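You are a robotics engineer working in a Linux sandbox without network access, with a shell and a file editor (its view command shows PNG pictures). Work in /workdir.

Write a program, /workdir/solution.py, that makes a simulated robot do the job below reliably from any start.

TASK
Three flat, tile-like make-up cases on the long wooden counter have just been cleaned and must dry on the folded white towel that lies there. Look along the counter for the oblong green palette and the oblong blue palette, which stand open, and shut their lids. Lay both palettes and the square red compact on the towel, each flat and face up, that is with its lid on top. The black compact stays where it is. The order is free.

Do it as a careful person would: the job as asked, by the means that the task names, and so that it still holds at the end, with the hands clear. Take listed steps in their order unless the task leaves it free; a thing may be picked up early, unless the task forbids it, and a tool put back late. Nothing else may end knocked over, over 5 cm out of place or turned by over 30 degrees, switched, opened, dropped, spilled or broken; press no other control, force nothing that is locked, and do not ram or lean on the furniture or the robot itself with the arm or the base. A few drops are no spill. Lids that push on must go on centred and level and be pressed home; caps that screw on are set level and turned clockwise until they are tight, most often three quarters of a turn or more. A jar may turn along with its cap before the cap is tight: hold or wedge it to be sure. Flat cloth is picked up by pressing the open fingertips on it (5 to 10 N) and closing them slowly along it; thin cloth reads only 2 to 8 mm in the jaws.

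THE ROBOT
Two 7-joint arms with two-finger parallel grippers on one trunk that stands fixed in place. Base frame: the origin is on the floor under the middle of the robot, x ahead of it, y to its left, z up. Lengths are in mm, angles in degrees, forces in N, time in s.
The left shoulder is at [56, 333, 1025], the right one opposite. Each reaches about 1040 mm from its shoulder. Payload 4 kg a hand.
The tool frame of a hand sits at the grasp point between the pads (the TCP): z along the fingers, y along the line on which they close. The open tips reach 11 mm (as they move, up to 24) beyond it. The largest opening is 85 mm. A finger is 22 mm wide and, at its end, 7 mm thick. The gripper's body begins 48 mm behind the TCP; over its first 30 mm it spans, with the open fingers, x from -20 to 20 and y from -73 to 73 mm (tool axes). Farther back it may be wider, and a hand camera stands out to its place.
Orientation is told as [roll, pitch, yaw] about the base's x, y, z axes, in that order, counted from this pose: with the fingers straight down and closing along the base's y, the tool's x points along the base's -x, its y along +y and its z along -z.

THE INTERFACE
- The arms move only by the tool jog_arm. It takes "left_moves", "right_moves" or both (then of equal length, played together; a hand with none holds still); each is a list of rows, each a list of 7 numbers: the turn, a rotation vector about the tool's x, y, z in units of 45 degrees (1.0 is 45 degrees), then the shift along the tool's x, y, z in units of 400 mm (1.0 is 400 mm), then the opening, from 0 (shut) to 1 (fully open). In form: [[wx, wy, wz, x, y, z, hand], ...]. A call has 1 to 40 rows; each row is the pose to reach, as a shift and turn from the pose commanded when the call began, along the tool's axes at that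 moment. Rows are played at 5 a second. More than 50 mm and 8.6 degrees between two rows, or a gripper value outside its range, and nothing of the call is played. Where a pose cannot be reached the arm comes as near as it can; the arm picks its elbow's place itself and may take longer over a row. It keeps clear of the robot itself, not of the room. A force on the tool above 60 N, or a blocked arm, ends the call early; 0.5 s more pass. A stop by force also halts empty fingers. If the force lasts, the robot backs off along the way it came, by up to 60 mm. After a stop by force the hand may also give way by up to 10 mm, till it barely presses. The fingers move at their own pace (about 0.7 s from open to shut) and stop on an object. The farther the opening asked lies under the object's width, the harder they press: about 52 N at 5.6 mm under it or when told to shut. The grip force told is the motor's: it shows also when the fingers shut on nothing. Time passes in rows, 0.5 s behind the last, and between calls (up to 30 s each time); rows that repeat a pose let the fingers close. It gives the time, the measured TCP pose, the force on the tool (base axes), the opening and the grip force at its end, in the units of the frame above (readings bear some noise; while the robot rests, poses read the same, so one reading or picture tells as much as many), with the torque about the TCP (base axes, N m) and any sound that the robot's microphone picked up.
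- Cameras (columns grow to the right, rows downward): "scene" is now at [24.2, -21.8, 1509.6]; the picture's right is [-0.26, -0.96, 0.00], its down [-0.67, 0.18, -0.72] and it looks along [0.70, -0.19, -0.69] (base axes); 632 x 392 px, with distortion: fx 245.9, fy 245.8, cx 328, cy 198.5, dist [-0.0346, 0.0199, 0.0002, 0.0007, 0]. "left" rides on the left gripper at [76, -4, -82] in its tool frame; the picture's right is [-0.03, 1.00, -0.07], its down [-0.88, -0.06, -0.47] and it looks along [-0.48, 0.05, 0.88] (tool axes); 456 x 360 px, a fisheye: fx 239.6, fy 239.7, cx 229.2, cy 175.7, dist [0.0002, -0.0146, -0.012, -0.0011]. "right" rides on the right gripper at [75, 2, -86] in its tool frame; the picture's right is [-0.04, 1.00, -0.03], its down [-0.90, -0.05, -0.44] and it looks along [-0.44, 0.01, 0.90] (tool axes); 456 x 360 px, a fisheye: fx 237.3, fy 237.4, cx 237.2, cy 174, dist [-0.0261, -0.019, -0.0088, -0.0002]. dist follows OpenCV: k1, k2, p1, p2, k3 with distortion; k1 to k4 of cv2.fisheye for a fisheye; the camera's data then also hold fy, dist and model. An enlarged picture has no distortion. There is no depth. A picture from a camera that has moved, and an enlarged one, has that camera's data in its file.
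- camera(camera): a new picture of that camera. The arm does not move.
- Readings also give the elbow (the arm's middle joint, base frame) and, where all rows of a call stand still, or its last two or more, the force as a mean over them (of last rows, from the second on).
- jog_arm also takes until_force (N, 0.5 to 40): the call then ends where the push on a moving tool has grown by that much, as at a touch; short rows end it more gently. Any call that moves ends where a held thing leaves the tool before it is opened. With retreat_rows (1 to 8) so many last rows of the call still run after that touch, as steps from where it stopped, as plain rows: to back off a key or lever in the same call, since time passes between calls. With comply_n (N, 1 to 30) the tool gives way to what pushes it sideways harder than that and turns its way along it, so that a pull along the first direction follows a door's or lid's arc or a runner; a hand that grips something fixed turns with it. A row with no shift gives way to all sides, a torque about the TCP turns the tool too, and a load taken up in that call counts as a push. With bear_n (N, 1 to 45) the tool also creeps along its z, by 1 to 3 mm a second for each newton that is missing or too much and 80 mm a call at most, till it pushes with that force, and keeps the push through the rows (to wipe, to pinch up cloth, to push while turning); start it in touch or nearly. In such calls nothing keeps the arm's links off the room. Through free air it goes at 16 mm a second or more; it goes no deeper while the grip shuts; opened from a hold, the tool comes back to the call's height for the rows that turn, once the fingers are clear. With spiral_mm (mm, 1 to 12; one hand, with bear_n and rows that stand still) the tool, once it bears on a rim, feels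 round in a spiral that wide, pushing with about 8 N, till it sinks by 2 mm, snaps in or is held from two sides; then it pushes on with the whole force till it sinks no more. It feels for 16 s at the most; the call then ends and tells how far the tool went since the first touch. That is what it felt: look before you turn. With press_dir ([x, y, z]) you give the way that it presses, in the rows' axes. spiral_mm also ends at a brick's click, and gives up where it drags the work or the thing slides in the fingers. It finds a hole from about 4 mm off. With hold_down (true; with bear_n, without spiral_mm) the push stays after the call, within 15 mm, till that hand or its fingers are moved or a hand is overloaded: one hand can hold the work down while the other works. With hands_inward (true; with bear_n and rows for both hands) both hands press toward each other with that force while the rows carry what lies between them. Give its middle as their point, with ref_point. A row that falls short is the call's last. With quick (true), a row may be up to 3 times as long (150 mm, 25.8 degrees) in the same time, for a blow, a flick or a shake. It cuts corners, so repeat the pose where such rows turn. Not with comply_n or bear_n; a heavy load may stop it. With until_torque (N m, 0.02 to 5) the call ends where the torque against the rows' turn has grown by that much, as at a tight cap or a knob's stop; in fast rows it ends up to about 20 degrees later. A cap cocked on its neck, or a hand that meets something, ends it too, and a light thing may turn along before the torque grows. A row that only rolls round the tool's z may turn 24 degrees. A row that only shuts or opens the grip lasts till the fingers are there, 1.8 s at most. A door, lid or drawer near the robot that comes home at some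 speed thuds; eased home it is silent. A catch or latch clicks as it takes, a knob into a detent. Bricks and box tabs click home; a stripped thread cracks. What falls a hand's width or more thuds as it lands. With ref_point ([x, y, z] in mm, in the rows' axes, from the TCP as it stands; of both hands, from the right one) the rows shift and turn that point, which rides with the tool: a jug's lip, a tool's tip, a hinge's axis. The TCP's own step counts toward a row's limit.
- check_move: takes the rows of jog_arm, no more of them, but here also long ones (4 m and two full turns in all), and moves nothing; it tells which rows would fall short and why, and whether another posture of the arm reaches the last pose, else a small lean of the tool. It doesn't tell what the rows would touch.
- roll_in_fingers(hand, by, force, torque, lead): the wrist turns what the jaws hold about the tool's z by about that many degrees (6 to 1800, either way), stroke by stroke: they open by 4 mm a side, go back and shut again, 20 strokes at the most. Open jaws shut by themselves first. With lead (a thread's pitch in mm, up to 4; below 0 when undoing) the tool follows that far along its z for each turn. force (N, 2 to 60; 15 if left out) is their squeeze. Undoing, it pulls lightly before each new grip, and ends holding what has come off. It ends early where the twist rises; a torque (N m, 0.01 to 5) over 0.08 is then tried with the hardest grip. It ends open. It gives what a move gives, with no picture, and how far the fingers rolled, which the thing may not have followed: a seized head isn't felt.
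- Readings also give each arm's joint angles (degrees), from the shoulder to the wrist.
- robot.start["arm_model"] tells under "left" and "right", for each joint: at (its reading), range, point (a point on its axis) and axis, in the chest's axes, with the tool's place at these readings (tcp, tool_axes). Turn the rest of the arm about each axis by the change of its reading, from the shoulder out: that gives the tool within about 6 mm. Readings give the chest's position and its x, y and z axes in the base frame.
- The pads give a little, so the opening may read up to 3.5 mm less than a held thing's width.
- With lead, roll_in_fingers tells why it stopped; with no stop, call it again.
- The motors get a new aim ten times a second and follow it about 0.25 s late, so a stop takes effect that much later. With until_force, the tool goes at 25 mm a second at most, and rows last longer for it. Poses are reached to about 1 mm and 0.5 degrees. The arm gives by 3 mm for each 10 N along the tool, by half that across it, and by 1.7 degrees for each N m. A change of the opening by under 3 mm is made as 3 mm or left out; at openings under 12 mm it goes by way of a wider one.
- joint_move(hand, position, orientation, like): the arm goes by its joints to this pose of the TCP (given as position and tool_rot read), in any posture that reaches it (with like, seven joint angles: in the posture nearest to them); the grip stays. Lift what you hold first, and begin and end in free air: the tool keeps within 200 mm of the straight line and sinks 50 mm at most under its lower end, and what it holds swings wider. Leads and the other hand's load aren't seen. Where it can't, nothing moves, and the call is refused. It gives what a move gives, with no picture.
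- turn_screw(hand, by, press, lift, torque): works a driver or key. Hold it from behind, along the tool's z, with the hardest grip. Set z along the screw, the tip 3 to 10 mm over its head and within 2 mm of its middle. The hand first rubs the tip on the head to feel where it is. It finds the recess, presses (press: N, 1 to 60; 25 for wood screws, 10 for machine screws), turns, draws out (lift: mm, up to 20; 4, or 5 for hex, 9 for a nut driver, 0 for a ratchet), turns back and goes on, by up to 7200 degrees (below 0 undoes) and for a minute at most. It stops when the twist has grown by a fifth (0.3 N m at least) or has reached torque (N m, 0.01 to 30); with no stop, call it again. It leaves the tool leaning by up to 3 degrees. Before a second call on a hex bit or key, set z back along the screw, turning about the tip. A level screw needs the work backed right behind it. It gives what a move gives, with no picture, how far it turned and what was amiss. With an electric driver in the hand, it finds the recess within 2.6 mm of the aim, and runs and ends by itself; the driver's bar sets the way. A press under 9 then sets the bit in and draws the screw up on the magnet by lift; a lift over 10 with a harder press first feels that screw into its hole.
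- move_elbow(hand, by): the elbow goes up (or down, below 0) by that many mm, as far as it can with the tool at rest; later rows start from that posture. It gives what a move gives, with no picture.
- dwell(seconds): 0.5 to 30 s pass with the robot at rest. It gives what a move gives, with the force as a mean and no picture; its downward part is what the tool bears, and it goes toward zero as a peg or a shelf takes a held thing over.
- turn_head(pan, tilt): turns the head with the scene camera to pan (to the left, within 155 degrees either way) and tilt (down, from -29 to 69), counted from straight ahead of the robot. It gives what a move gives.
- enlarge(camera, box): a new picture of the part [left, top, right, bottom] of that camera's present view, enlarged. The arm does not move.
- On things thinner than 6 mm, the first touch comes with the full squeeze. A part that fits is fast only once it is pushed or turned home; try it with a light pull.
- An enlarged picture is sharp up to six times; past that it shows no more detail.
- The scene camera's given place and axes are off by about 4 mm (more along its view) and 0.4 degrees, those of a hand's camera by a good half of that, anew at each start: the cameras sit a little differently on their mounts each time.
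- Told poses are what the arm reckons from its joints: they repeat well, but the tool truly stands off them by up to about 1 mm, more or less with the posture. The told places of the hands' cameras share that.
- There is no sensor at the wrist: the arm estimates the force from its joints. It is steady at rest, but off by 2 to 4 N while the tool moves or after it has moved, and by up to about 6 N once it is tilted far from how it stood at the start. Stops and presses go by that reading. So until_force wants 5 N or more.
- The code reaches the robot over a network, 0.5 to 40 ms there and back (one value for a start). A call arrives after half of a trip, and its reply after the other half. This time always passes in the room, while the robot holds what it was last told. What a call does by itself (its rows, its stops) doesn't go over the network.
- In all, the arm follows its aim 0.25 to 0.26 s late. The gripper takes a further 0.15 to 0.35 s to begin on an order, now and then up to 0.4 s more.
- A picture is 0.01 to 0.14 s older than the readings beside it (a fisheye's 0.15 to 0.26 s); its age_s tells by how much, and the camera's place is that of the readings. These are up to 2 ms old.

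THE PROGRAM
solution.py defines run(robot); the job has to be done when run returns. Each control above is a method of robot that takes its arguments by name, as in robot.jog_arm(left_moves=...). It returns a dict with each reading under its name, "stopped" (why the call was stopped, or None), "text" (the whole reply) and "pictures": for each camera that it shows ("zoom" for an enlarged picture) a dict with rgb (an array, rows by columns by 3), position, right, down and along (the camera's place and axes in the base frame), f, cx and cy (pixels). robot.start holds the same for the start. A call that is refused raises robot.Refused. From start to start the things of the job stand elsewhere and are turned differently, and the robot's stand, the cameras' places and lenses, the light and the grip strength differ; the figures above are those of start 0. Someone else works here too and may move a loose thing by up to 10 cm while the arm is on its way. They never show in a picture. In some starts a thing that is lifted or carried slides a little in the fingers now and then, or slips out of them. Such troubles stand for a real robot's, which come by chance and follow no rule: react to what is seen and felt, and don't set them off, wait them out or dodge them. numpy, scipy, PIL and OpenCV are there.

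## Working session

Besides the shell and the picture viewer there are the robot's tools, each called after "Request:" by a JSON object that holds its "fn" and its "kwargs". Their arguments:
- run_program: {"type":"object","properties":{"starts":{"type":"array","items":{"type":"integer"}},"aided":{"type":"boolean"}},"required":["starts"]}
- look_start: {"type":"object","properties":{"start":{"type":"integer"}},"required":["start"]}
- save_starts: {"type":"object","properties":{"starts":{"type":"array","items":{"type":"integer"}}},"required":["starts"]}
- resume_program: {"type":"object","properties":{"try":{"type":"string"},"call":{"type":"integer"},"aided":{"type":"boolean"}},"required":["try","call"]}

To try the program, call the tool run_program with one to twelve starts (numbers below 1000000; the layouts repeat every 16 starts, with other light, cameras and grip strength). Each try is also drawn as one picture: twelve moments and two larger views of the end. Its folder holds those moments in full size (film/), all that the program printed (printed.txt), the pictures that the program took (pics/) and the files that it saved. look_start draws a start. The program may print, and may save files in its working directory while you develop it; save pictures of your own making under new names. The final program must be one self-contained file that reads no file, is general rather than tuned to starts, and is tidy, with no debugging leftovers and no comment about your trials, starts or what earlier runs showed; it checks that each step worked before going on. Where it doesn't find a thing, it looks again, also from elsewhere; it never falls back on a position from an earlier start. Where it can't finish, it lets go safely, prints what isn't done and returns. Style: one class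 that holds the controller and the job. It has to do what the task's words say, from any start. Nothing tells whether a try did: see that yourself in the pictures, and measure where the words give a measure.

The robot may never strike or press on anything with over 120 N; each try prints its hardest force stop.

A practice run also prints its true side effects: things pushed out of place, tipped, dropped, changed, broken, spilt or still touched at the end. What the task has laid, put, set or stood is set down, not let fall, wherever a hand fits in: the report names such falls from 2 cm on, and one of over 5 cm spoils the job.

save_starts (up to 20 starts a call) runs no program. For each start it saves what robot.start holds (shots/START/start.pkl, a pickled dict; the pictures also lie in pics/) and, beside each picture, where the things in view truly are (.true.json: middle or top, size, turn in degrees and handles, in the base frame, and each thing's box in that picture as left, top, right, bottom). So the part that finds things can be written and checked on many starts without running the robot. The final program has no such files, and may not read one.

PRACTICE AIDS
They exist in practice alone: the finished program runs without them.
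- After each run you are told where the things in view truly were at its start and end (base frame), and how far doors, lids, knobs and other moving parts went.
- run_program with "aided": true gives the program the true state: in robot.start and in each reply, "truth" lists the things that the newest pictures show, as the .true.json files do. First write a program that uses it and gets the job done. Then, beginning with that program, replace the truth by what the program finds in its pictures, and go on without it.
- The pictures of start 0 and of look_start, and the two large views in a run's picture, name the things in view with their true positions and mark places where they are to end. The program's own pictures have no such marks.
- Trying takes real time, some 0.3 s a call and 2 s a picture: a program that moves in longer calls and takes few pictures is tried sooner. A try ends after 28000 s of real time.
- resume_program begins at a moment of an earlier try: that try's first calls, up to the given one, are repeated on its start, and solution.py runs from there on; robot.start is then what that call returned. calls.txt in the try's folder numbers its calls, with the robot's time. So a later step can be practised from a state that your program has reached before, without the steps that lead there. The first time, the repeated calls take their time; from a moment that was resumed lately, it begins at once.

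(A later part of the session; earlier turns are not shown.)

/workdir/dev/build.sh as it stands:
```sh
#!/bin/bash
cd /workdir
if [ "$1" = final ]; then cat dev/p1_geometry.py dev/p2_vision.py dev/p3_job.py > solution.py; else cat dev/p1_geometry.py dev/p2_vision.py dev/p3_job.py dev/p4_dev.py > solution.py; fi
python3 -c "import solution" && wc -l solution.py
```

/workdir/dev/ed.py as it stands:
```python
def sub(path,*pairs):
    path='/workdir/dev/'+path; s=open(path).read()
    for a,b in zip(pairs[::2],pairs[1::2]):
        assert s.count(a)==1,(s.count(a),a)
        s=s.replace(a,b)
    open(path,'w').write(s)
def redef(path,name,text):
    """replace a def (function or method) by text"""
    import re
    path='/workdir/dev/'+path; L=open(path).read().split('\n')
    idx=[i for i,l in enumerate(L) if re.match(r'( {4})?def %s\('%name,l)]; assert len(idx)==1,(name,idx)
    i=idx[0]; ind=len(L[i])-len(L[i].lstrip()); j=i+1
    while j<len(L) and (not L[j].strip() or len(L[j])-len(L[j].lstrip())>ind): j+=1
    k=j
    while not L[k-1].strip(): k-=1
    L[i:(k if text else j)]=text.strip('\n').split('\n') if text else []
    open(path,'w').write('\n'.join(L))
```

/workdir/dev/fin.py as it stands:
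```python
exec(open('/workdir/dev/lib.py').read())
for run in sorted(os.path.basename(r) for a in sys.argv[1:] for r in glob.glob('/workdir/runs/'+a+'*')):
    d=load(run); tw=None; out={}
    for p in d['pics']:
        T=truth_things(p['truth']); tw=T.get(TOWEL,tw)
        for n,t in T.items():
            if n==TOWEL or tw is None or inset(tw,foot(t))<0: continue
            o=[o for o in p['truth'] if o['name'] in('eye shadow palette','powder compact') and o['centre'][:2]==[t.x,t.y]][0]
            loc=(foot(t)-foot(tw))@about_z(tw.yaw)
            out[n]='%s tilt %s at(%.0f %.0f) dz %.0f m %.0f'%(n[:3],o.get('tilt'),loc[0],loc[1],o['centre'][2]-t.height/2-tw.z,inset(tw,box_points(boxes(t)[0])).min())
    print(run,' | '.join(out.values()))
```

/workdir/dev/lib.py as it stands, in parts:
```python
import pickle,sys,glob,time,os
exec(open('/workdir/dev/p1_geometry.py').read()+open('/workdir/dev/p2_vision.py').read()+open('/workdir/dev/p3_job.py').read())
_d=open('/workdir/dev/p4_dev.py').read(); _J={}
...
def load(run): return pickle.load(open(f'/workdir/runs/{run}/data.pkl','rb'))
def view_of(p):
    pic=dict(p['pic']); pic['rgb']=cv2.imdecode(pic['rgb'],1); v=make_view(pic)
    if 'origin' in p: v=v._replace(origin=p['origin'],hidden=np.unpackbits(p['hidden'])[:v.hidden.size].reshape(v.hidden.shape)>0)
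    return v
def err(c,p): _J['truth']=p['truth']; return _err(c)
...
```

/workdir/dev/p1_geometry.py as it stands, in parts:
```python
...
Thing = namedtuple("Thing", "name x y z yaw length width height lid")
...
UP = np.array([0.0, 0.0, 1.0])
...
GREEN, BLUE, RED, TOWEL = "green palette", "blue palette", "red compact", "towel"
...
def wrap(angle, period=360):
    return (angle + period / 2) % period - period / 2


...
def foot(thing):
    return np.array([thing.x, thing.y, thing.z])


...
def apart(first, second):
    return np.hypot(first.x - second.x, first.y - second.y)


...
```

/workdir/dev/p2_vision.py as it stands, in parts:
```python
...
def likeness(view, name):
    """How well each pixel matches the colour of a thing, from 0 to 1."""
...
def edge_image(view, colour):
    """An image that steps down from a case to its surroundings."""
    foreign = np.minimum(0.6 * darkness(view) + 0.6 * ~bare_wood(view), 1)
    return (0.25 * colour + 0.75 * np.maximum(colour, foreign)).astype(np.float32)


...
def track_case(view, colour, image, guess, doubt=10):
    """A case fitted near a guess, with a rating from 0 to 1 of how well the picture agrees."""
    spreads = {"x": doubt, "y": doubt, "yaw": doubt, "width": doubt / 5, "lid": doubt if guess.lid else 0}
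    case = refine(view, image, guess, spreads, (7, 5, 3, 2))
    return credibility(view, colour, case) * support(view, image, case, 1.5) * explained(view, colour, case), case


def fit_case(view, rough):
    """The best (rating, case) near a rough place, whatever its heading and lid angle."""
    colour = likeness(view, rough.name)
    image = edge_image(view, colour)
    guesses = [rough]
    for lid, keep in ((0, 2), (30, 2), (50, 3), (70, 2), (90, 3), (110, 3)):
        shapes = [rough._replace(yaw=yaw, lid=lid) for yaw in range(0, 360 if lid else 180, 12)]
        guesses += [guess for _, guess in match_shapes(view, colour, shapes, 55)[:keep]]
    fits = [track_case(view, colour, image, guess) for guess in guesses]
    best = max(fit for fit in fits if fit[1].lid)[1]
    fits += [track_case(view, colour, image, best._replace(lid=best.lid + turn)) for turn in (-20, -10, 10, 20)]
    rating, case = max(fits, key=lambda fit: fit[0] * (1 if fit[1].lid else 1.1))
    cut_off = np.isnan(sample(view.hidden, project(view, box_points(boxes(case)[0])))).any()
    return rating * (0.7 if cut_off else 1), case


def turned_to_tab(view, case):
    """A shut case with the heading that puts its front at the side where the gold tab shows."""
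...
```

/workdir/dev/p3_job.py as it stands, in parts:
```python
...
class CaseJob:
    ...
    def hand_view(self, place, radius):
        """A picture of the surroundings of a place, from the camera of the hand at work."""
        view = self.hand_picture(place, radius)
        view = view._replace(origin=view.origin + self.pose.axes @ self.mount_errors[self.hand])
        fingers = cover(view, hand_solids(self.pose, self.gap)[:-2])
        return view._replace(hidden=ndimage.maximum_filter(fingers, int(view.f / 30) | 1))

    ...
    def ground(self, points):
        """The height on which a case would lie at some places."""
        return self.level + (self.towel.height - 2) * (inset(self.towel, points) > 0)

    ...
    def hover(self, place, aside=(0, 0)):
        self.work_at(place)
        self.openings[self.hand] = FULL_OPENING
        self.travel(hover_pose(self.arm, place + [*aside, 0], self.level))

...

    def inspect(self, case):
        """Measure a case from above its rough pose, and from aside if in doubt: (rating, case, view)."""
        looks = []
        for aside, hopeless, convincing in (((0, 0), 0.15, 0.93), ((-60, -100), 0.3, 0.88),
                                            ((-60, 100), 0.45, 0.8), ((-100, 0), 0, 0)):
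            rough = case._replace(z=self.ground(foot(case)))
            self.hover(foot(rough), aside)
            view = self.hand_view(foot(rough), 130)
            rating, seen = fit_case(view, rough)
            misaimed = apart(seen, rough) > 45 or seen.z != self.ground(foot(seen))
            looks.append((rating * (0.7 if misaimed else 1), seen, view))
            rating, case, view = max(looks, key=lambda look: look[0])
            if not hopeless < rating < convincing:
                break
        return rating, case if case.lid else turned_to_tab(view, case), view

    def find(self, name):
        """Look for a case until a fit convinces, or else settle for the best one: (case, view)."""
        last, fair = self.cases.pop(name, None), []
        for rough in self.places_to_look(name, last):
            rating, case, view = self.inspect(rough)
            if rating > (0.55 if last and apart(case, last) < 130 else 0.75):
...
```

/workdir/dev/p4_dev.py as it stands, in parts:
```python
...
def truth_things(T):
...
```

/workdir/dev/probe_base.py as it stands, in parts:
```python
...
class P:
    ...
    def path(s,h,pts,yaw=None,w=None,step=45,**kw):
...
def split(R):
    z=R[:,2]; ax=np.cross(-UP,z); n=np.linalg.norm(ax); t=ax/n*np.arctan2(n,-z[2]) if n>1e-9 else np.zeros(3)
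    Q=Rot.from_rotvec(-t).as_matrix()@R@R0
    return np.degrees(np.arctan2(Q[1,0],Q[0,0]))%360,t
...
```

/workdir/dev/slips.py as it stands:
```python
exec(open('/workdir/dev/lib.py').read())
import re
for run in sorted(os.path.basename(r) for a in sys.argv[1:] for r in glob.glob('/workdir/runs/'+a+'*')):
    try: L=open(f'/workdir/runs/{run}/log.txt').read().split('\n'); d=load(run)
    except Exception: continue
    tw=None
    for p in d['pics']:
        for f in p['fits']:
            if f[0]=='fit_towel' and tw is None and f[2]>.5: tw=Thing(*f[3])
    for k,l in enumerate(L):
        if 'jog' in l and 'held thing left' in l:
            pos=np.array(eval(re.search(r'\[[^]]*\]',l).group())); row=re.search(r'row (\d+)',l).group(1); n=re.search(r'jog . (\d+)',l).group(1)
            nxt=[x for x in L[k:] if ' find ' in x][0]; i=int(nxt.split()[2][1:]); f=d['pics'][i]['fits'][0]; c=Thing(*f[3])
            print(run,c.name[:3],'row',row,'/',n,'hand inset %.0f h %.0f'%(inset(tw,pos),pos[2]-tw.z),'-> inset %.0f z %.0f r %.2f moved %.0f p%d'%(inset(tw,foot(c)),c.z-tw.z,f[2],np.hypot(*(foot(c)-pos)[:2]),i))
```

View /workdir/v/a.png

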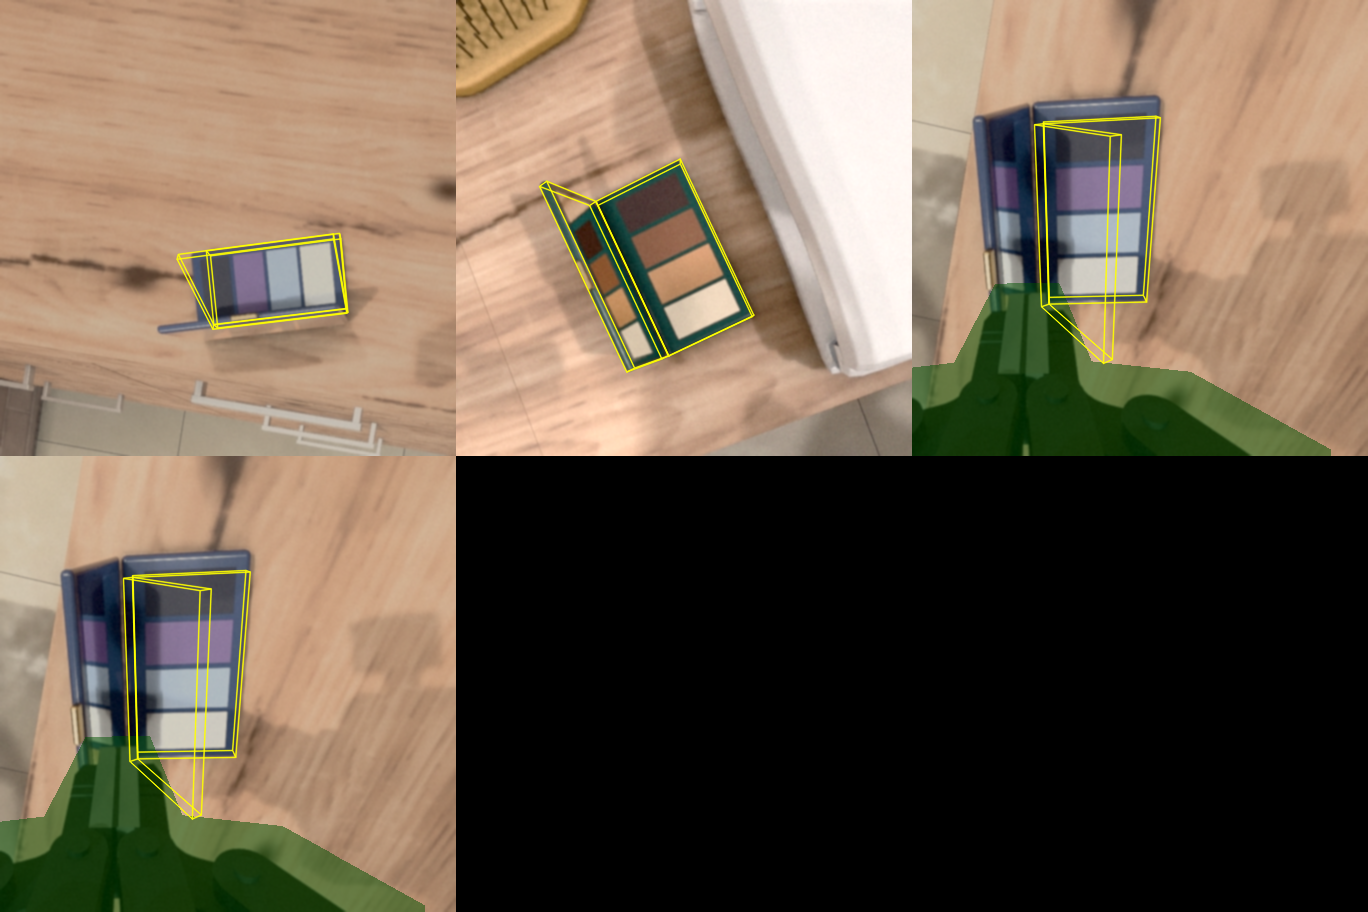

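```bash
cd /workdir && cat > /tmp/e.py <<'EOF'
exec(open('/workdir/dev/ed.py').read())
J='p3_job.py'; V='p2_vision.py'
sub(V,'''def fit_case(view, rough):''','''def check_case(view, case):
    """The (rating, case) that a view shows just where a case was measured before."""
    colour = likeness(view, case.name)
    return track_case(view, colour, edge_image(view, colour), case, doubt=3)


def fit_case(view, rough):''')
redef(J,'inspect','''
    def inspect(self, case):
        """Measure a case from above its rough pose, and from aside if in doubt: (rating, case, view)."""
        def agreement(look):
            rating, seen, source = look
            return rating + sum(check_case(other, seen)[0] for *_, other in looks if other is not source)

        looks = []
        for aside, hopeless, convincing in (((0, 0), 0.15, 0.93), ((-60, -100), 0.3, 0.88),
                                            ((-60, 100), 0.45, 0.8), ((-100, 0), 0, 0)):
            rough = case._replace(z=self.ground(foot(case)))
            self.hover(foot(rough), aside)
            view = self.hand_view(foot(rough), 130)
            rating, seen = fit_case(view, rough)
            misaimed = apart(seen, rough) > 45 or seen.z != self.ground(foot(seen))
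            looks.append((rating * (0.7 if misaimed else 1), seen, view))
            rating, case, view = max(looks, key=agreement)
            if rating <= hopeless or (rating >= convincing and (len(looks) > 2 or not self.in_doubt(case))):
                break
        return rating, case if case.lid else turned_to_tab(view, case), view
''')
redef(J,'confirm','''
    def in_doubt(self, case):
        return self.doubted is not None and apart(self.doubted, case) < 8

    def confirm(self, case):
        """Measure a case once more from close by, as it may have been moved meanwhile."""
        rating, seen = check_case(self.hand_view(foot(case) + 15 * UP, 95), case)
        found_again, self.doubted = self.in_doubt(case), None
        if rating > 0.5 and max(apart(seen, case), abs(seen.yaw - case.yaw)) < (16 if rating > 0.85 else 8):
            return seen._replace(length=case.length, width=case.width)
        if found_again:
            return case     # several other views agree on it, so it is this view that is poor
        self.doubted = case
        raise RuntimeError("it is not where it was")
''')
EOF
python3 /tmp/e.py && dev/build.sh && cat dev/lib.py dev/bad.py; ls runs | wc -l; ls runs/*/data.pkl | wc -l
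```

```text
1598 solution.py
import pickle,sys,glob,time,os
exec(open('/workdir/dev/p1_geometry.py').read()+open('/workdir/dev/p2_vision.py').read()+open('/workdir/dev/p3_job.py').read())
_d=open('/workdir/dev/p4_dev.py').read(); _J={}
exec(_d[_d.index('def truth_things'):_d.index('def _log')])
def load(run): return pickle.load(open(f'/workdir/runs/{run}/data.pkl','rb'))
def view_of(p):
    pic=dict(p['pic']); pic['rgb']=cv2.imdecode(pic['rgb'],1); v=make_view(pic)
    if 'origin' in p: v=v._replace(origin=p['origin'],hidden=np.unpackbits(p['hidden'])[:v.hidden.size].reshape(v.hidden.shape)>0)
    return v
def err(c,p): _J['truth']=p['truth']; return _err(c)
def draw(view,things,im=None,col=(255,255,0)):
    if im is None:
        im=np.clip(255*(view.rgb/280)**0.75,0,255).astype(np.uint8).copy()
        im[view.hidden]=im[view.hidden]//2+np.array([0,40,0],np.uint8)
    for t in things:
        for b in boxes(t):
            p=project(view,box_points(b))
            for i in range(8):
                for k in(1,2,4):
                    if not i&k: cv2.line(im,tuple((np.clip(p[i],-3000,3000)*8).astype(int).tolist()),tuple((np.clip(p[i|k],-3000,3000)*8).astype(int).tolist()),col,1,cv2.LINE_AA,3)
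    return im
def sheet(ims,cols,path='/workdir/v/a.png'):
    H=max(i.shape[0] for i in ims);W=max(i.shape[1] for i in ims)
    o=np.zeros((-(-len(ims)//cols)*H,min(cols,len(ims))*W,3),np.uint8)
    for k,i in enumerate(ims): o[k//cols*H:k//cols*H+i.shape[0],k%cols*W:k%cols*W+i.shape[1]]=i if i.ndim==3 else (np.nan_to_num(i.astype(float),nan=.15)*255).clip(0,255).astype(np.uint8)[...,None]
    cv2.imwrite(path,o[:,:,::-1])
def fake_job(run,seed=None):
    import types
    d=load(run); job=CaseJob(types.SimpleNamespace(start=pickle.load(open('/workdir/shots/0/start.pkl','rb')))); T={}
    for p in [p for p in d['pics'] if p['cam']=='scene'][:4]: T.update(truth_things(p['truth']))
    job.towel=T.pop(TOWEL); job.cases=T; job.level=T[GREEN].z; job.edge=d['edge']
    job.voxels=grid(np.arange(300,1100,10),np.arange(-1000,1000,10),job.level+np.arange(8,200,10))
    job.room=10*ndimage.distance_transform_edt(np.arange(20)>=d['room'][...,None]); job.hand='left'
    return job
exec(open('/workdir/dev/lib.py').read())
ims=[]; R={}
for run in sorted(os.path.basename(r) for a in sys.argv[1:] for r in glob.glob('/workdir/runs/'+a+'*')):
    d=load(run); last=None
    for i,p in enumerate(d['pics']):
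        for kind,g,r,c in p['fits']:
            c=Thing(*c); t=truth_things(p['truth']).get(c.name)
            if kind=='fit_towel':
                if i<9: print(run,'%.2f'%r,err(c,p),np.round(d['edge'],2))
                continue
            if t is None or apart(t,Thing(*g))>120: R.setdefault('false',[]).append(r); continue
            m=360 if t.lid>10 else (90 if c.name==RED else 180)
            bad=apart(c,t)>3.5 or abs(wrap(c.yaw-t.yaw,m))>3 or abs(c.lid-t.lid)>5
            R.setdefault((kind,bad),[]).append(r)
            if (bad or r<.55) and last!=(c.name,kind,round(c.x/20)) and sum(x[0]==run for x in ims)<4:
                last=(c.name,kind,round(c.x/20)); print('   ',len(ims),run,i,kind,'%.2f'%r,err(c,p)); v=view_of(p)
                ims.append((run,cv2.resize(draw(v,[c]),(330,330),interpolation=cv2.INTER_AREA)))
for k,v in R.items(): print(k,len(v),np.round(np.percentile(v,[0,10,50,100]),2))
if ims: sheet([x[1] for x in ims[:16]],4)
68
66
```

```bash
cd /workdir && cat > dev/vote.py <<'EOF'
exec(open('/workdir/dev/lib.py').read())
n=0; st={}
for run in sorted(os.path.basename(r) for a in sys.argv[1:] for r in glob.glob('/workdir/runs/'+a+'*')):
    try: d=load(run)
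    except Exception: continue
    L=open(f'/workdir/runs/{run}/log.txt').read().split('\n'); seqs=[]; cur=[]
    for l in L:
        w=l.split()
        if len(w)<4: continue
        if w[3]=='fit_case': cur.append(int(w[2][1:]))
        elif w[3] in('find','sighting'):
            if cur: seqs.append(cur)
            cur=[]
    for s in seqs:
        P=[d['pics'][i] for i in s]
        def bad(c):
            t=truth_things(P[-1]['truth']).get(c.name)
            if t is None: return None
            m=360 if t.lid>10 else (90 if c.name==RED else 180)
            return bool(apart(c,t)>7 or abs(wrap(c.yaw-t.yaw,m))>5 or abs(c.lid-t.lid)>10)
        if len(s)==1:
            f=P[0]['fits'][0]; b=bad(Thing(*f[3])); st[('single',b)]=st.get(('single',b),0)+1
            if b and f[2]>.5: print(run,s,'single bad %.2f'%f[2],err(Thing(*f[3]),P[0]))
            continue
        V=[view_of(p) for p in P]
        looks=[(*fit_case(v,Thing(*p['fits'][0][1])),v) for p,v in zip(P,V)]
        M=[[r if o is v else check_case(o,c)[0] for o in V] for r,c,v in looks]
        old=int(np.argmax([l[0] for l in looks])); new=int(np.argmax(np.sum(M,1)))
        B=[bad(l[1]) for l in looks]
        st[(B[old],B[new])]=st.get((B[old],B[new]),0)+1
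        if any(B) and not all(B): print(run,s,B,old,new,np.round(M,2).tolist())
print(st)
EOF
(python3 dev/vote.py 016 012 > /tmp/a.txt &  python3 dev/vote.py 018 011 010 > /tmp/b.txt; wait); cat /tmp/a.txt /tmp/b.txt | cut -c1-220
```

```text
012_start34 [32, 33] [True, False] 1 1 [[0.76, 0.72], [0.99, 0.99]]
012_start36 [16, 17] [True, False] 1 1 [[0.0, 0.0], [0.0, 1.0]]
012_start37 [27, 28] [True, False] 1 1 [[0.49, 0.1], [1.0, 0.99]]
012_start40 [19, 20] [False, True] 0 0 [[0.92, 0.69], [0.0, 0.89]]
012_start40 [21, 22] [False, True] 0 0 [[0.92, 0.67], [0.0, 0.88]]
012_start46 [17, 18, 19, 20, 21, 22, 23, 24, 30, 31, 32, 33, 34, 35, 37, 38, 39, 40, 41, 43, 44, 45, 46, 47, 48, 49, 51] [True, True, True, True, True, True, True, True, True, True, True, True, True, True, True, True, Tr
016_start67 [23, 24] [True, False] 1 1 [[0.57, 0.6], [1.0, 1.0]]
016_start69 [23, 24] [True, False] 1 1 [[0.53, 0.14], [1.0, 1.0]]
016_start70 [16, 17, 18] [True, True, False] 2 2 [[0.8, 0.81, 0.5], [0.0, 0.82, 0.0], [0.65, 1.0, 1.0]]
{('single', False): 254, (False, False): 31, (False, True): 1}
010_start0 [10] single bad 0.98 blu err(-2.9 -2.7 1.1 y-0.9 W0.3 l-92.9/93)
010_start0 [19] single bad 0.98 blu err(-3.1 -2.8 1.1 y-0.8 W0.1 l-92.9/93)
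010_start1 [18, 19, 26] [True, True, False] 2 2 [[0.0, 0.0, 0.0], [0.0, 0.3, 0.0], [0.0, 0.0, 1.0]]
010_start14 [10, 11] [True, False] 1 1 [[0.0, 0.0], [0.0, 1.0]]
010_start14 [17, 18] [True, False] 1 1 [[0.4, 0.41], [0.97, 1.0]]
010_start4 [10] single bad 0.97 blu err(-1.3 -0.4 -0.9 y0.5 W0.0 l-97.3/97)
010_start4 [11] single bad 0.59 gre err(236.0 543.1 -0.9 y-158.2 W7.7 l-28.3/114)
010_start4 [12] single bad 0.62 gre err(239.5 546.2 -0.9 y-159.3 W10.8 l-31.0/114)
010_start4 [24] single bad 0.66 gre err(239.6 546.4 -0.9 y-161.2 W12.0 l-31.9/114)
010_start4 [28] single bad 0.66 gre err(239.2 547.2 -0.9 y-161.1 W12.3 l-32.6/114)
010_start4 [30] single bad 0.66 gre err(240.8 546.8 -0.9 y-162.3 W12.2 l-33.7/114)
010_start4 [32] single bad 0.65 gre err(239.1 547.5 -0.9 y-162.5 W12.1 l-33.2/114)
010_start4 [34] single bad 0.62 gre err(238.8 546.6 -0.9 y-162.8 W11.9 l-33.2/114)
010_start4 [36] single bad 0.64 gre err(239.8 545.8 -0.9 y-161.1 W12.2 l-34.2/114)
010_start4 [38] single bad 0.67 gre err(240.4 546.4 -0.9 y-161.3 W12.9 l-35.4/114)
010_start4 [40] single bad 0.66 gre err(240.1 547.6 -0.9 y-161.3 W13.2 l-35.4/114)
010_start4 [45] single bad 0.66 gre err(240.9 547.3 -0.9 y-161.3 W13.2 l-35.8/114)
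010_start4 [47] single bad 0.65 gre err(239.4 548.0 -0.9 y-162.8 W12.6 l-33.5/114)
010_start4 [49] single bad 0.65 gre err(238.6 548.9 -0.9 y-161.1 W12.8 l-33.0/114)
010_start4 [51] single bad 0.66 gre err(238.2 546.3 -0.9 y-161.1 W12.2 l-32.6/114)
010_start4 [53] single bad 0.65 gre err(240.2 547.4 -0.9 y-161.2 W12.7 l-32.2/114)
010_start4 [55] single bad 0.66 gre err(240.3 545.9 -0.9 y-161.3 W12.4 l-32.7/114)
010_start4 [57] single bad 0.66 gre err(239.1 548.0 -0.9 y-161.1 W12.7 l-32.7/114)
010_start4 [62] single bad 0.67 gre err(241.0 548.1 -0.9 y-161.3 W13.3 l-33.4/114)
010_start4 [64] single bad 0.66 gre err(241.5 548.2 -0.9 y-161.2 W13.5 l-33.2/114)
010_start4 [66] single bad 0.65 gre err(242.5 547.9 -0.9 y-162.6 W13.1 l-33.8/114)
010_start4 [68] single bad 0.67 gre err(241.6 548.2 -0.9 y-161.2 W13.3 l-32.6/114)
010_start4 [70] single bad 0.66 gre err(240.0 547.8 -0.9 y-161.2 W13.1 l-32.4/114)
010_start4 [72] single bad 0.68 gre err(241.5 547.5 -0.9 y-161.2 W12.9 l-32.5/114)
010_start4 [74] single bad 0.67 gre err(240.9 547.8 -0.9 y-161.3 W13.3 l-32.8/114)
010_start5 [36, 38, 39, 45, 46, 47, 48] [False, True, True, True, True, True, True] 4 3 [[0.0, 0.0, 0.0, 0.0, 0.0, 0.0, 0.0], [0.15, 0.45, 0.22, 0.44, 0.46, 0.0, 0.0], [0.0, 0.04, 0.35, 0.25, 0.03, 0.0, 0.0], [0.13, 0.43
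010_start5 [67] single bad 0.60 gre err(164.9 822.7 -73.4 y-87.2 W8.1 l124.8/-0)
010_start6 [10] single bad 0.93 blu err(-3.6 2.5 -6.0 y-0.1 W-0.4 l-89.0/89)
010_start7 [14, 15] [True, False] 1 1 [[0.48, 0.5], [0.93, 0.99]]
011_start11 [28, 29] [True, False] 1 1 [[0.55, 0.46], [1.0, 1.0]]
011_start12 [17, 18, 24] [True, True, False] 2 2 [[0.68, 0.0, 0.68], [0.0, 0.38, 0.0], [0.92, 0.0, 0.91]]
011_start8 [15, 16] [True, False] 1 1 [[0.78, 0.72], [0.93, 0.84]]
011_start8 [26] single bad 0.91 blu err(-2.6 0.9 0.8 y-180.0 W-1.1 l-76.9/89)
018_start73 [22, 23, 24, 25] [False, True, False, True] 0 2 [[0.96, 0.53, 0.69, 0.6], [0.68, 0.59, 0.46, 0.41], [0.96, 0.54, 0.69, 0.6], [0.4, 0.71, 0.39, 0.66]]
018_start74 [23, 24] [True, False] 1 1 [[0.43, 0.27], [0.99, 1.0]]
018_start75 [16, 17] [False, True] 1 0 [[0.87, 0.62], [0.0, 0.9]]
018_start75 [26, 27] [False, True] 1 0 [[0.87, 0.62], [0.0, 0.91]]
018_start75 [29, 30] [False, True] 1 0 [[0.86, 0.62], [0.0, 0.9]]
018_start75 [32, 33] [False, True] 1 0 [[0.86, 0.73], [0.11, 0.9]]
018_start75 [35, 36] [False, True] 1 0 [[0.88, 0.65], [0.0, 0.9]]
018_start76 [39, 40] [True, False] 1 1 [[0.22, 0.3], [1.0, 1.0]]
{('single', False): 349, ('single', True): 30, (False, False): 27, (True, True): 3, (True, False): 5}
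```

```bash
cd /workdir && cat > /tmp/e.py <<'EOF'
exec(open('/workdir/dev/ed.py').read())
J='p3_job.py'; V='p2_vision.py'
sub(J,'''    def inspect(self, case):
        """Measure a case from above its rough pose, and from aside if in doubt: (rating, case, view)."""
''','''    def inspect(self, expected):
        """Measure a case from above its expected pose, and from aside if in doubt: (rating, case, view)."""
''','''        looks = []
        for aside''','''        case, looks = expected, []
        for aside''','''            if rating <= hopeless or (rating >= convincing and (len(looks) > 2 or not self.in_doubt(case))):
''','''            needed = 3 if self.in_doubt(case) else 2 if abs(case.lid - expected.lid) > 25 else 1
            if rating <= hopeless or (rating >= convincing and len(looks) >= needed):
''')
EOF
python3 /tmp/e.py && dev/build.sh final && awk 'length>118{print FILENAME": "FNR": "length}' solution.py; python3 - <<'EOF'
import ast,re,collections
s=open('/workdir/solution.py').read(); t=ast.parse(s)
names=[n.name for n in ast.walk(t) if isinstance(n,ast.FunctionDef)]+[x.id for n in t.body if isinstance(n,ast.Assign) for x in ast.walk(n.targets[0]) if isinstance(x,ast.Name)]
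print([n for n in set(names) if len(re.findall(r'\b%s\b'%n,s))<2])
print(max(len(l) for l in s.split('\n')))
EOF
python3 -m pyflakes solution.py 2>&1 | head; dev/build.sh
```

```text
1498 solution.py
['__init__']
116
python3.13: No module named pyflakes
1599 solution.py
```

Request:
{"fn": "run_program", "kwargs": {"starts": [75,80,81,82,83,84,85,86], "aided": true}}

```text
start 75: the program ran to its end; ended at 321 s after 194 calls; force stops 0; side effects: none; picture: runs/019_start75/film.png
truly, at the start (base frame, mm): green eye shadow palette lid middle [638.0, 169.0, 874.0], turned to 106.8 degrees (shut 0.0, open 115.0); eye shadow palette middle [641.0, 128.0, 841.0], turned 4.0 degrees; folded bath towel middle [665.0, -119.0, 881.0]; blue eye shadow palette lid middle [547.0, 513.0, 874.0], turned to 103.8 degrees (shut 0.0, open 115.0); eye shadow palette middle [586.0, 523.0, 841.0], turned 105.0 degrees; powder compact middle [625.0, -405.0, 841.0], turned -5.0 degrees
truly, at the end (base frame, mm): green eye shadow palette lid middle [662.0, -121.0, 933.0], turned to -0.0 degrees (shut 0.0, open 115.0); eye shadow palette middle [662.0, -120.0, 926.0], turned 1.0 degrees; folded bath towel middle [665.0, -119.0, 880.0]; blue eye shadow palette lid middle [662.0, -16.0, 933.0], turned to -0.0 degrees (shut 0.0, open 115.0); eye shadow palette middle [662.0, -16.0, 926.0], turned 0.0 degrees; powder compact middle [662.0, -225.0, 926.0], turned -179.0 degrees
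truly, parts that move: green eye shadow palette lid turns from 0 (shut) to 115 (open) degrees: 106.8 at the start, -0 to 106.8 on the way, -0 at the end; blue eye shadow palette lid turns from 0 (shut) to 115 (open) degrees: 103.8 at the start, 0 to 103.8 on the way, -0 at the end; nail lamp short key slides from 0 (shut) to 3 (open) mm: -0 at the start, -0 to -0 on the way, -0 at the end; red powder compact lid turns from 0 (shut) to 115 (open) degrees: -0 at the start, -0 to -0 on the way, -0 at the end; black powder compact lid turns from 0 (shut) to 115 (open) degrees: -0 at the start, -0 to -0 on the way, -0 at the end; straightener arm turns from 9 (shut) to 0 (open) degrees: 9 at the start, 9 to 9 on the way, 9 at the end; roller set switch turns from 0 (shut) to 16 (open) degrees: -0 at the start, -0 to -0 on the way, -0 at the end; grooming counter second top drawer slides from 0 (shut) to 480 (open) mm: 0 at the start, 0 to 0 on the way, 0 at the end
clock 321.3 calls 194 pics 44

start 80: the program ran to its end; ended at 324 s after 200 calls; force stops 0; side effects: none; picture: runs/019_start80/film.png
truly, at the start (base frame, mm): green eye shadow palette lid middle [584.0, 275.0, 877.0], turned to 104.2 degrees (shut 0.0, open 115.0); eye shadow palette middle [586.0, 238.0, 846.0], turned 4.0 degrees; folded bath towel middle [668.0, -128.0, 886.0]; blue eye shadow palette lid middle [694.0, 296.0, 879.0], turned to 92.9 degrees (shut 0.0, open 115.0); eye shadow palette middle [724.0, 306.0, 846.0], turned 110.0 degrees; powder compact middle [620.0, -479.0, 847.0], turned 97.0 degrees
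truly, at the end (base frame, mm): green eye shadow palette lid middle [645.0, -123.0, 938.0], turned to -0.0 degrees (shut 0.0, open 115.0); eye shadow palette middle [645.0, -123.0, 931.0], turned -1.0 degrees; folded bath towel middle [668.0, -128.0, 886.0]; blue eye shadow palette lid middle [661.0, -19.0, 937.0], turned to -0.0 degrees (shut 0.0, open 115.0); eye shadow palette middle [661.0, -19.0, 930.0], turned 179.0 degrees; powder compact middle [659.0, -228.0, 933.0], turned 179.0 degrees
truly, parts that move: green eye shadow palette lid turns from 0 (shut) to 115 (open) degrees: 104.2 at the start, -0 to 104.2 on the way, -0 at the end; blue eye shadow palette lid turns from 0 (shut) to 115 (open) degrees: 92.9 at the start, -0 to 93.2 on the way, -0 at the end; red powder compact lid turns from 0 (shut) to 115 (open) degrees: -0 at the start, -0 to -0 on the way, -0 at the end; black powder compact lid turns from 0 (shut) to 115 (open) degrees: -0 at the start, -0 to -0 on the way, -0 at the end; straightener arm turns from 9 (shut) to 0 (open) degrees: 9 at the start, 9 to 9 on the way, 9 at the end; grooming counter second top drawer slides from 0 (shut) to 480 (open) mm: 0 at the start, 0 to 0 on the way, 0 at the end; grooming counter third top drawer slides from 0 (shut) to 480 (open) mm: 0 at the start, 0 to 0 on the way, 0 at the end; nail lamp tray slides from 0 (shut) to 110 (open) mm: 0 at the start, 0 to 0 on the way, 0 at the end
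green palette: it is not where it was
clock 323.7 calls 200 pics 45

start 81: the program ran to its end; ended at 362 s after 215 calls; force stops 0; side effects: none; picture: runs/019_start81/film.png
truly, at the start (base frame, mm): green eye shadow palette lid middle [567.0, 140.0, 871.0], turned to 100.0 degrees (shut 0.0, open 115.0); eye shadow palette middle [572.0, 177.0, 837.0], turned 173.0 degrees; folded bath towel middle [658.0, -64.0, 877.0]; blue eye shadow palette lid middle [551.0, 471.0, 871.0], turned to 100.0 degrees (shut 0.0, open 115.0); eye shadow palette middle [589.0, 470.0, 837.0], turned 89.0 degrees; powder compact middle [724.0, -367.0, 837.0], turned 50.0 degrees; practice nail stand middle [767.0, 401.0, 847.0], turned 40.0 degrees
truly, at the end (base frame, mm): green eye shadow palette lid middle [647.0, -67.0, 930.0], turned to -0.0 degrees (shut 0.0, open 115.0); eye shadow palette middle [647.0, -68.0, 923.0], turned -173.0 degrees; folded bath towel middle [658.0, -64.0, 876.0]; blue eye shadow palette lid middle [635.0, 36.0, 930.0], turned to -0.0 degrees (shut 0.0, open 115.0); eye shadow palette middle [635.0, 36.0, 923.0], turned 7.0 degrees; powder compact middle [660.0, -171.0, 923.0], turned -173.0 degrees
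truly, parts that move: green eye shadow palette lid turns from 0 (shut) to 115 (open) degrees: 100 at the start, -0 to 100 on the way, -0 at the end; blue eye shadow palette lid turns from 0 (shut) to 115 (open) degrees: 100 at the start, -0 to 100.7 on the way, -0 at the end; nail lamp long key slides from 0 (shut) to 3 (open) mm: -0 at the start, -0 to -0 on the way, -0 at the end; nail lamp tray slides from 0 (shut) to 110 (open) mm: 0 at the start, 0 to 0 on the way, 0 at the end; nail lamp short key slides from 0 (shut) to 3 (open) mm: -0 at the start, -0 to -0 on the way, -0 at the end; red powder compact lid turns from 0 (shut) to 115 (open) degrees: -0 at the start, -0 to -0 on the way, -0 at the end; black powder compact lid turns from 0 (shut) to 115 (open) degrees: -0 at the start, -0 to -0 on the way, -0 at the end; straightener arm turns from 9 (shut) to 0 (open) degrees: 9 at the start, 9 to 9 on the way, 9 at the end
green palette: the fingers did not come to rest on the lid
clock 362.1 calls 215 pics 49

start 82: the program ran to its end; ended at 379 s after 231 calls; force stops 0; side effects: none; picture: runs/019_start82/film.png
truly, at the start (base frame, mm): green eye shadow palette lid middle [569.0, 108.0, 867.0], turned to 111.2 degrees (shut 0.0, open 115.0); eye shadow palette middle [586.0, 71.0, 837.0], turned 26.0 degrees; folded bath towel middle [650.0, -197.0, 877.0]; blue eye shadow palette lid middle [675.0, 385.0, 867.0], turned to 114.9 degrees (shut 0.0, open 115.0); eye shadow palette middle [709.0, 360.0, 837.0], turned 54.0 degrees; powder compact middle [707.0, -525.0, 838.0], turned -167.0 degrees
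truly, at the end (base frame, mm): green eye shadow palette lid middle [660.0, -198.0, 928.0], turned to -0.0 degrees (shut 0.0, open 115.0); eye shadow palette middle [660.0, -197.0, 922.0], turned -33.0 degrees; folded bath towel middle [650.0, -197.0, 876.0]; blue eye shadow palette lid middle [653.0, -74.0, 929.0], turned to -0.0 degrees (shut 0.0, open 115.0); eye shadow palette middle [653.0, -74.0, 922.0], turned -3.0 degrees; powder compact middle [612.0, -302.0, 922.0], turned -3.0 degrees; black powder compact lid middle [626.0, -644.0, 846.0], turned to -0.0 degrees (shut 0.0, open 115.0); powder compact middle [627.0, -644.0, 838.0], turned -94.0 degrees
truly, parts that move: green eye shadow palette lid turns from 0 (shut) to 115 (open) degrees: 111.2 at the start, -0 to 111.8 on the way, -0 at the end; blue eye shadow palette lid turns from 0 (shut) to 115 (open) degrees: 114.9 at the start, -0 to 114.9 on the way, -0 at the end; black powder compact lid turns from 0 (shut) to 115 (open) degrees: -0 at the start, -0 to -0 on the way, -0 at the end; red powder compact lid turns from 0 (shut) to 115 (open) degrees: -0 at the start, -0 to -0 on the way, -0 at the end; straightener arm turns from 9 (shut) to 0 (open) degrees: 9 at the start, 9 to 9 on the way, 9 at the end; roller set switch turns from 0 (shut) to 16 (open) degrees: -0 at the start, -0 to -0 on the way, -0 at the end; grooming counter second top drawer slides from 0 (shut) to 480 (open) mm: 0 at the start, 0 to 0 on the way, 0 at the end; nail lamp tray slides from 0 (shut) to 110 (open) mm: 0 at the start, 0 to 0 on the way, 0 at the end
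green palette: the hand did not arrive (stopped in row 10 (left hand): the held thing left the tool; the commanded pose is now the measured one)
clock 378.6 calls 231 pics 47

start 83: the program ran to its end; ended at 311 s after 182 calls; force stops 0; side effects: none; picture: runs/019_start83/film.png
truly, at the start (base frame, mm): green eye shadow palette lid middle [610.0, 272.0, 867.0], turned to 112.4 degrees (shut 0.0, open 115.0); eye shadow palette middle [568.0, 289.0, 835.0], turned -113.0 degrees; folded bath towel middle [624.0, -172.0, 874.0]; blue eye shadow palette lid middle [660.0, 470.0, 871.0], turned to 91.4 degrees (shut 0.0, open 115.0); eye shadow palette middle [640.0, 441.0, 835.0], turned -34.0 degrees; powder compact middle [615.0, -458.0, 835.0], turned -176.0 degrees
truly, at the end (base frame, mm): green eye shadow palette lid middle [644.0, -171.0, 926.0], turned to -0.0 degrees (shut 0.0, open 115.0); eye shadow palette middle [644.0, -171.0, 918.0], turned 166.0 degrees; folded bath towel middle [624.0, -172.0, 873.0]; blue eye shadow palette lid middle [669.0, -71.0, 926.0], turned to -0.0 degrees (shut 0.0, open 115.0); eye shadow palette middle [669.0, -71.0, 919.0], turned -14.0 degrees; powder compact middle [619.0, -273.0, 921.0], turned -14.0 degrees
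truly, parts that move: green eye shadow palette lid turns from 0 (shut) to 115 (open) degrees: 112.4 at the start, -0 to 112.4 on the way, -0 at the end; blue eye shadow palette lid turns from 0 (shut) to 115 (open) degrees: 91.4 at the start, -0 to 91.4 on the way, -0 at the end; nail lamp short key slides from 0 (shut) to 3 (open) mm: -0 at the start, -0 to -0 on the way, -0 at the end; red powder compact lid turns from 0 (shut) to 115 (open) degrees: -0 at the start, -0 to -0 on the way, -0 at the end; black powder compact lid turns from 0 (shut) to 115 (open) degrees: -0 at the start, -0 to -0 on the way, -0 at the end; straightener arm turns from 9 (shut) to 0 (open) degrees: 9 at the start, 9 to 9 on the way, 9 at the end; ultrasonic cleaner start key slides from 0 (shut) to 3 (open) mm: -0 at the start, -0 to -0 on the way, -0 at the end; grooming counter second top drawer slides from 0 (shut) to 480 (open) mm: 0 at the start, 0 to 0 on the way, 0 at the end
clock 311.3 calls 182 pics 40

start 84: the program ran to its end; ended at 325 s after 191 calls; force stops 0; side effects: none; picture: runs/019_start84/film.png
truly, at the start (base frame, mm): green eye shadow palette lid middle [603.0, 227.0, 870.0], turned to 114.1 degrees (shut 0.0, open 115.0); eye shadow palette middle [643.0, 212.0, 840.0], turned 69.0 degrees; folded bath towel middle [612.0, -159.0, 880.0]; blue eye shadow palette lid middle [667.0, 587.0, 873.0], turned to 97.3 degrees (shut 0.0, open 115.0); eye shadow palette middle [698.0, 601.0, 840.0], turned 114.0 degrees; powder compact middle [535.0, -410.0, 840.0], turned 18.0 degrees
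truly, at the end (base frame, mm): green eye shadow palette lid middle [631.0, -156.0, 930.0], turned to -0.0 degrees (shut 0.0, open 115.0); eye shadow palette middle [631.0, -156.0, 923.0], turned 169.0 degrees; folded bath towel middle [612.0, -158.0, 879.0]; blue eye shadow palette lid middle [651.0, -53.0, 931.0], turned to -0.0 degrees (shut 0.0, open 115.0); eye shadow palette middle [651.0, -53.0, 924.0], turned 169.0 degrees; powder compact middle [609.0, -260.0, 926.0], turned -11.0 degrees
truly, parts that move: green eye shadow palette lid turns from 0 (shut) to 115 (open) degrees: 114.1 at the start, 0 to 114.1 on the way, -0 at the end; blue eye shadow palette lid turns from 0 (shut) to 115 (open) degrees: 97.3 at the start, -0 to 97.3 on the way, -0 at the end; red powder compact lid turns from 0 (shut) to 115 (open) degrees: -0 at the start, -0 to 0.1 on the way, -0 at the end; black powder compact lid turns from 0 (shut) to 115 (open) degrees: -0 at the start, -0 to -0 on the way, -0 at the end; straightener arm turns from 9 (shut) to 0 (open) degrees: 9 at the start, 9 to 9 on the way, 9 at the end; grooming counter second top drawer slides from 0 (shut) to 480 (open) mm: 0 at the start, 0 to 0 on the way, 0 at the end; grooming counter third top drawer slides from 0 (shut) to 480 (open) mm: 0 at the start, 0 to 0 on the way, 0 at the end; nail lamp tray slides from 0 (shut) to 110 (open) mm: 0 at the start, 0 to 0 on the way, 0 at the end
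green palette: it is not where it was
clock 325.2 calls 191 pics 43

start 85: the program ran to its end; ended at 308 s after 182 calls; force stops 0; side effects: none; picture: runs/019_start85/film.png
truly, at the start (base frame, mm): green eye shadow palette lid middle [589.0, 353.0, 887.0], turned to 100.0 degrees (shut 0.0, open 115.0); eye shadow palette middle [572.0, 318.0, 851.0], turned -26.0 degrees; folded bath towel middle [651.0, -85.0, 891.0]; blue eye shadow palette lid middle [549.0, 421.0, 885.0], turned to 109.7 degrees (shut 0.0, open 115.0); eye shadow palette middle [532.0, 463.0, 851.0], turned -159.0 degrees; powder compact middle [755.0, -336.0, 852.0], turned 101.0 degrees; practice nail stand middle [771.0, 381.0, 861.0], turned 81.0 degrees; practice nail stand middle [762.0, 475.0, 861.0], turned 148.0 degrees
truly, at the end (base frame, mm): green eye shadow palette lid middle [645.0, -85.0, 944.0], turned to -0.0 degrees (shut 0.0, open 115.0); eye shadow palette middle [645.0, -85.0, 937.0], turned 3.0 degrees; folded bath towel middle [651.0, -85.0, 890.0]; blue eye shadow palette lid middle [638.0, 18.0, 945.0], turned to -0.0 degrees (shut 0.0, open 115.0); eye shadow palette middle [638.0, 18.0, 938.0], turned -177.0 degrees; powder compact middle [652.0, -189.0, 936.0], turned -176.0 degrees
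truly, parts that move: green eye shadow palette lid turns from 0 (shut) to 115 (open) degrees: 100 at the start, -0 to 100 on the way, -0 at the end; blue eye shadow palette lid turns from 0 (shut) to 115 (open) degrees: 109.7 at the start, -0 to 109.8 on the way, -0 at the end; nail lamp long key slides from 0 (shut) to 3 (open) mm: -0 at the start, -0 to -0 on the way, -0 at the end; nail lamp short key slides from 0 (shut) to 3 (open) mm: -0 at the start, -0 to -0 on the way, -0 at the end; nail lamp tray slides from 0 (shut) to 110 (open) mm: 0 at the start, 0 to 0 on the way, 0 at the end; black powder compact lid turns from 0 (shut) to 115 (open) degrees: -0 at the start, -0 to -0 on the way, -0 at the end; red powder compact lid turns from 0 (shut) to 115 (open) degrees: -0 at the start, -0 to -0 on the way, -0 at the end; straightener arm turns from 9 (shut) to 0 (open) degrees: 9 at the start, 9 to 9 on the way, 9 at the end
clock 307.9 calls 182 pics 40

start 86: the program ran to its end; ended at 372 s after 223 calls; force stops 0; side effects: none; picture: runs/019_start86/film.png
truly, at the start (base frame, mm): green eye shadow palette lid middle [596.0, 345.0, 884.0], turned to 93.4 degrees (shut 0.0, open 115.0); eye shadow palette middle [562.0, 345.0, 849.0], turned -90.0 degrees; folded bath towel middle [621.0, -139.0, 889.0]; blue eye shadow palette lid middle [686.0, 327.0, 885.0], turned to 89.0 degrees (shut 0.0, open 115.0); eye shadow palette middle [706.0, 352.0, 849.0], turned 142.0 degrees; powder compact middle [557.0, -454.0, 850.0], turned 178.0 degrees
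truly, at the end (base frame, mm): green eye shadow palette lid middle [632.0, -140.0, 942.0], turned to -0.0 degrees (shut 0.0, open 115.0); eye shadow palette middle [632.0, -140.0, 935.0], turned 6.0 degrees; folded bath towel middle [622.0, -139.0, 888.0]; blue eye shadow palette lid middle [622.0, -34.0, 941.0], turned to -0.0 degrees (shut 0.0, open 115.0); eye shadow palette middle [622.0, -34.0, 934.0], turned -174.0 degrees; powder compact middle [643.0, -244.0, 935.0], turned -174.0 degrees
truly, parts that move: green eye shadow palette lid turns from 0 (shut) to 115 (open) degrees: 93.4 at the start, -0 to 93.4 on the way, -0 at the end; blue eye shadow palette lid turns from 0 (shut) to 115 (open) degrees: 89 at the start, -0 to 89.5 on the way, -0 at the end; red powder compact lid turns from 0 (shut) to 115 (open) degrees: -0 at the start, -0 to -0 on the way, -0 at the end; nail lamp short key slides from 0 (shut) to 3 (open) mm: -0 at the start, -0 to -0 on the way, -0 at the end; nail lamp long key slides from 0 (shut) to 3 (open) mm: -0 at the start, -0 to -0 on the way, -0 at the end; black powder compact lid turns from 0 (shut) to 115 (open) degrees: -0 at the start, -0 to -0 on the way, -0 at the end; straightener arm turns from 9 (shut) to 0 (open) degrees: 9 at the start, 9 to 9 on the way, 9 at the end; grooming counter third top drawer slides from 0 (shut) to 480 (open) mm: 0 at the start, 0 to 0 on the way, 0 at the end
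blue palette: the fingers did not come to rest on the lid
red compact: the hand did not arrive (stopped in row 10 (right hand): the held thing left the tool; the commanded pose is now the measured one)
clock 371.9 calls 223 pics 49
```

```bash
cd /workdir && cat > dev/steps.sh <<'EOF'
for d in runs/$1*; do echo ${d#runs/} $(grep -E '^ *[0-9.]+ #[0-9]+ p[0-9]+ (!! )?(swing_lid|push_lid|latch_lid|drag|lay_on_towel)' $d/log.txt | awk '{ if ($4=="!!") printf "!%s ", substr($5,1,5); else printf "%s:%s ", substr($4,1,5), substr($5,1,1)}'); done
EOF
bash dev/steps.sh 019; python3 dev/bad.py 019 2>&1 | cut -c1-160| head -30; python3 dev/slips.py 016 018 019 | cut -c1-220; python3 dev/fin.py 019
```

```text
019_start75 swing:g push_:g lay_o:g swing:b push_:b lay_o:b lay_o:r
019_start80 swing:g push_:g !lay_o lay_o:g swing:b push_:b lay_o:b lay_o:r
019_start81 swing:g !push_ push_:g lay_o:g swing:b push_:b lay_o:b lay_o:r
019_start82 swing:g push_:g latch:g !lay_o lay_o:g swing:b push_:b latch:b lay_o:b lay_o:r
019_start83 swing:g push_:g lay_o:g swing:b push_:b lay_o:b lay_o:r
019_start84 swing:g push_:g !lay_o lay_o:g swing:b push_:b lay_o:b lay_o:r
019_start85 swing:g push_:g lay_o:g swing:b push_:b lay_o:b lay_o:r
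019_start86 swing:g push_:g lay_o:g swing:b !push_ push_:b lay_o:b !lay_o lay_o:r
    0 019_start75 17 fit_case 0.91 blu err(4.7 -5.1 -1.1 y0.2 W-6.4 l-44.4/104)
    1 019_start75 17 track_case 0.00 blu err(4.5 -2.9 -1.1 y0.1 W-6.2 l-44.4/104)
    2 019_start75 18 track_case 0.41 blu err(3.0 1.6 -1.1 y0.1 W-5.9 l-44.5/104)
    3 019_start75 28 fit_case 0.91 blu err(4.4 -5.5 0.2 y0.2 W-6.6 l-44.4/104)
    4 019_start80 21 track_case 0.81 gre err(3.6 0.2 0.5 y0.1 W-0.5 l-0.9/104)
    5 019_start80 24 track_case 0.00 gre err(-22.2 -54.9 0.5 y0.2 W0.2 l0.0/-0)
    6 019_start81 17 fit_case 0.88 blu err(3.5 1.2 -0.7 y-2.5 W-0.3 l3.4/100)
    7 019_start81 25 fit_case 0.49 gre err(-43.2 -34.1 0.1 y-179.9 W-0.2 l74.1/47)
    8 019_start81 26 fit_case 1.00 gre err(2.9 2.6 0.1 y0.2 W-0.0 l4.4/47)
    9 019_start81 26 track_case 0.50 gre err(-44.2 -34.7 0.1 y-179.7 W0.1 l75.6/47)
    10 019_start84 22 track_case 0.02 gre err(-8.9 60.9 -0.1 y-0.8 W-0.2 l0.0/-0)
    11 019_start86 30 fit_case 0.53 blu err(-21.5 -39.2 -0.6 y179.3 W0.4 l57.5/48)
    12 019_start86 31 track_case 0.52 blu err(-25.0 -42.2 -0.6 y179.5 W0.3 l55.2/48)
    13 019_start86 40 fit_case 0.47 red err(5.9 30.7 83.7 y-1.8 W0.1 l23.2/-0)
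    14 019_start86 41 track_case 0.02 red err(5.3 27.5 83.7 y-0.1 W0.2 l23.4/-0)
('fit_case', np.False_) 133 [0.82 0.93 1.   1.  ]
('fit_case', np.True_) 8 [0.47 0.48 0.89 1.  ]
('track_case', np.False_) 109 [0.62 0.82 0.99 1.  ]
('track_case', np.True_) 17 [0.   0.   0.25 1.  ]
016_start69 blu row 13 / 20 hand inset -91 h 139 -> inset -160 z 1 r 1.00 moved 75 p34
018_start76 blu row 6 / 20 hand inset -374 h 118 -> inset -370 z -2 r 1.00 moved 11 p37
018_start76 blu row 10 / 19 hand inset -185 h 136 -> inset -286 z -2 r 1.00 moved 101 p40
019_start82 gre row 10 / 16 hand inset -9 h 139 -> inset -76 z -0 r 1.00 moved 69 p26
019_start86 red row 10 / 40 hand inset 14 h 137 -> inset -60 z 2 r 0.91 moved 82 p41
019_start75 gre tilt 0 at(-1 3) dz 86 m 67 | blu tilt 0 at(103 1) dz 86 m 52 | red tilt 0 at(-106 5) dz 86 m 49
019_start80 gre tilt 1 at(5 23) dz 85 m 51 | blu tilt 1 at(109 7) dz 84 m 49 | red tilt 1 at(-100 9) dz 86 m 53
019_start81 gre tilt 0 at(-2 11) dz 88 m 58 | blu tilt 0 at(102 9) dz 88 m 54 | red tilt 0 at(-106 13) dz 88 m 48
019_start82 gre tilt 1 at(0 -10) dz 87 m 56 | blu tilt 0 at(123 1) dz 87 m 34 | red tilt 1 at(-106 35) dz 86 m 44
019_start83 gre tilt 0 at(6 -19) dz 86 m 50 | blu tilt 1 at(109 -20) dz 87 m 47 | red tilt 1 at(-99 -19) dz 88 m 53
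019_start84 gre tilt 1 at(5 -18) dz 84 m 54 | blu tilt 0 at(110 -20) dz 85 m 47 | red tilt 1 at(-101 -15) dz 87 m 54
019_start85 gre tilt 0 at(0 6) dz 87 m 62 | blu tilt 0 at(104 6) dz 88 m 51 | red tilt 1 at(-104 7) dz 86 m 48
019_start86 gre tilt 0 at(-2 -10) dz 88 m 59 | blu tilt 2 at(104 -12) dz 87 m 51 | red tilt 1 at(-107 -8) dz 88 m 44
```

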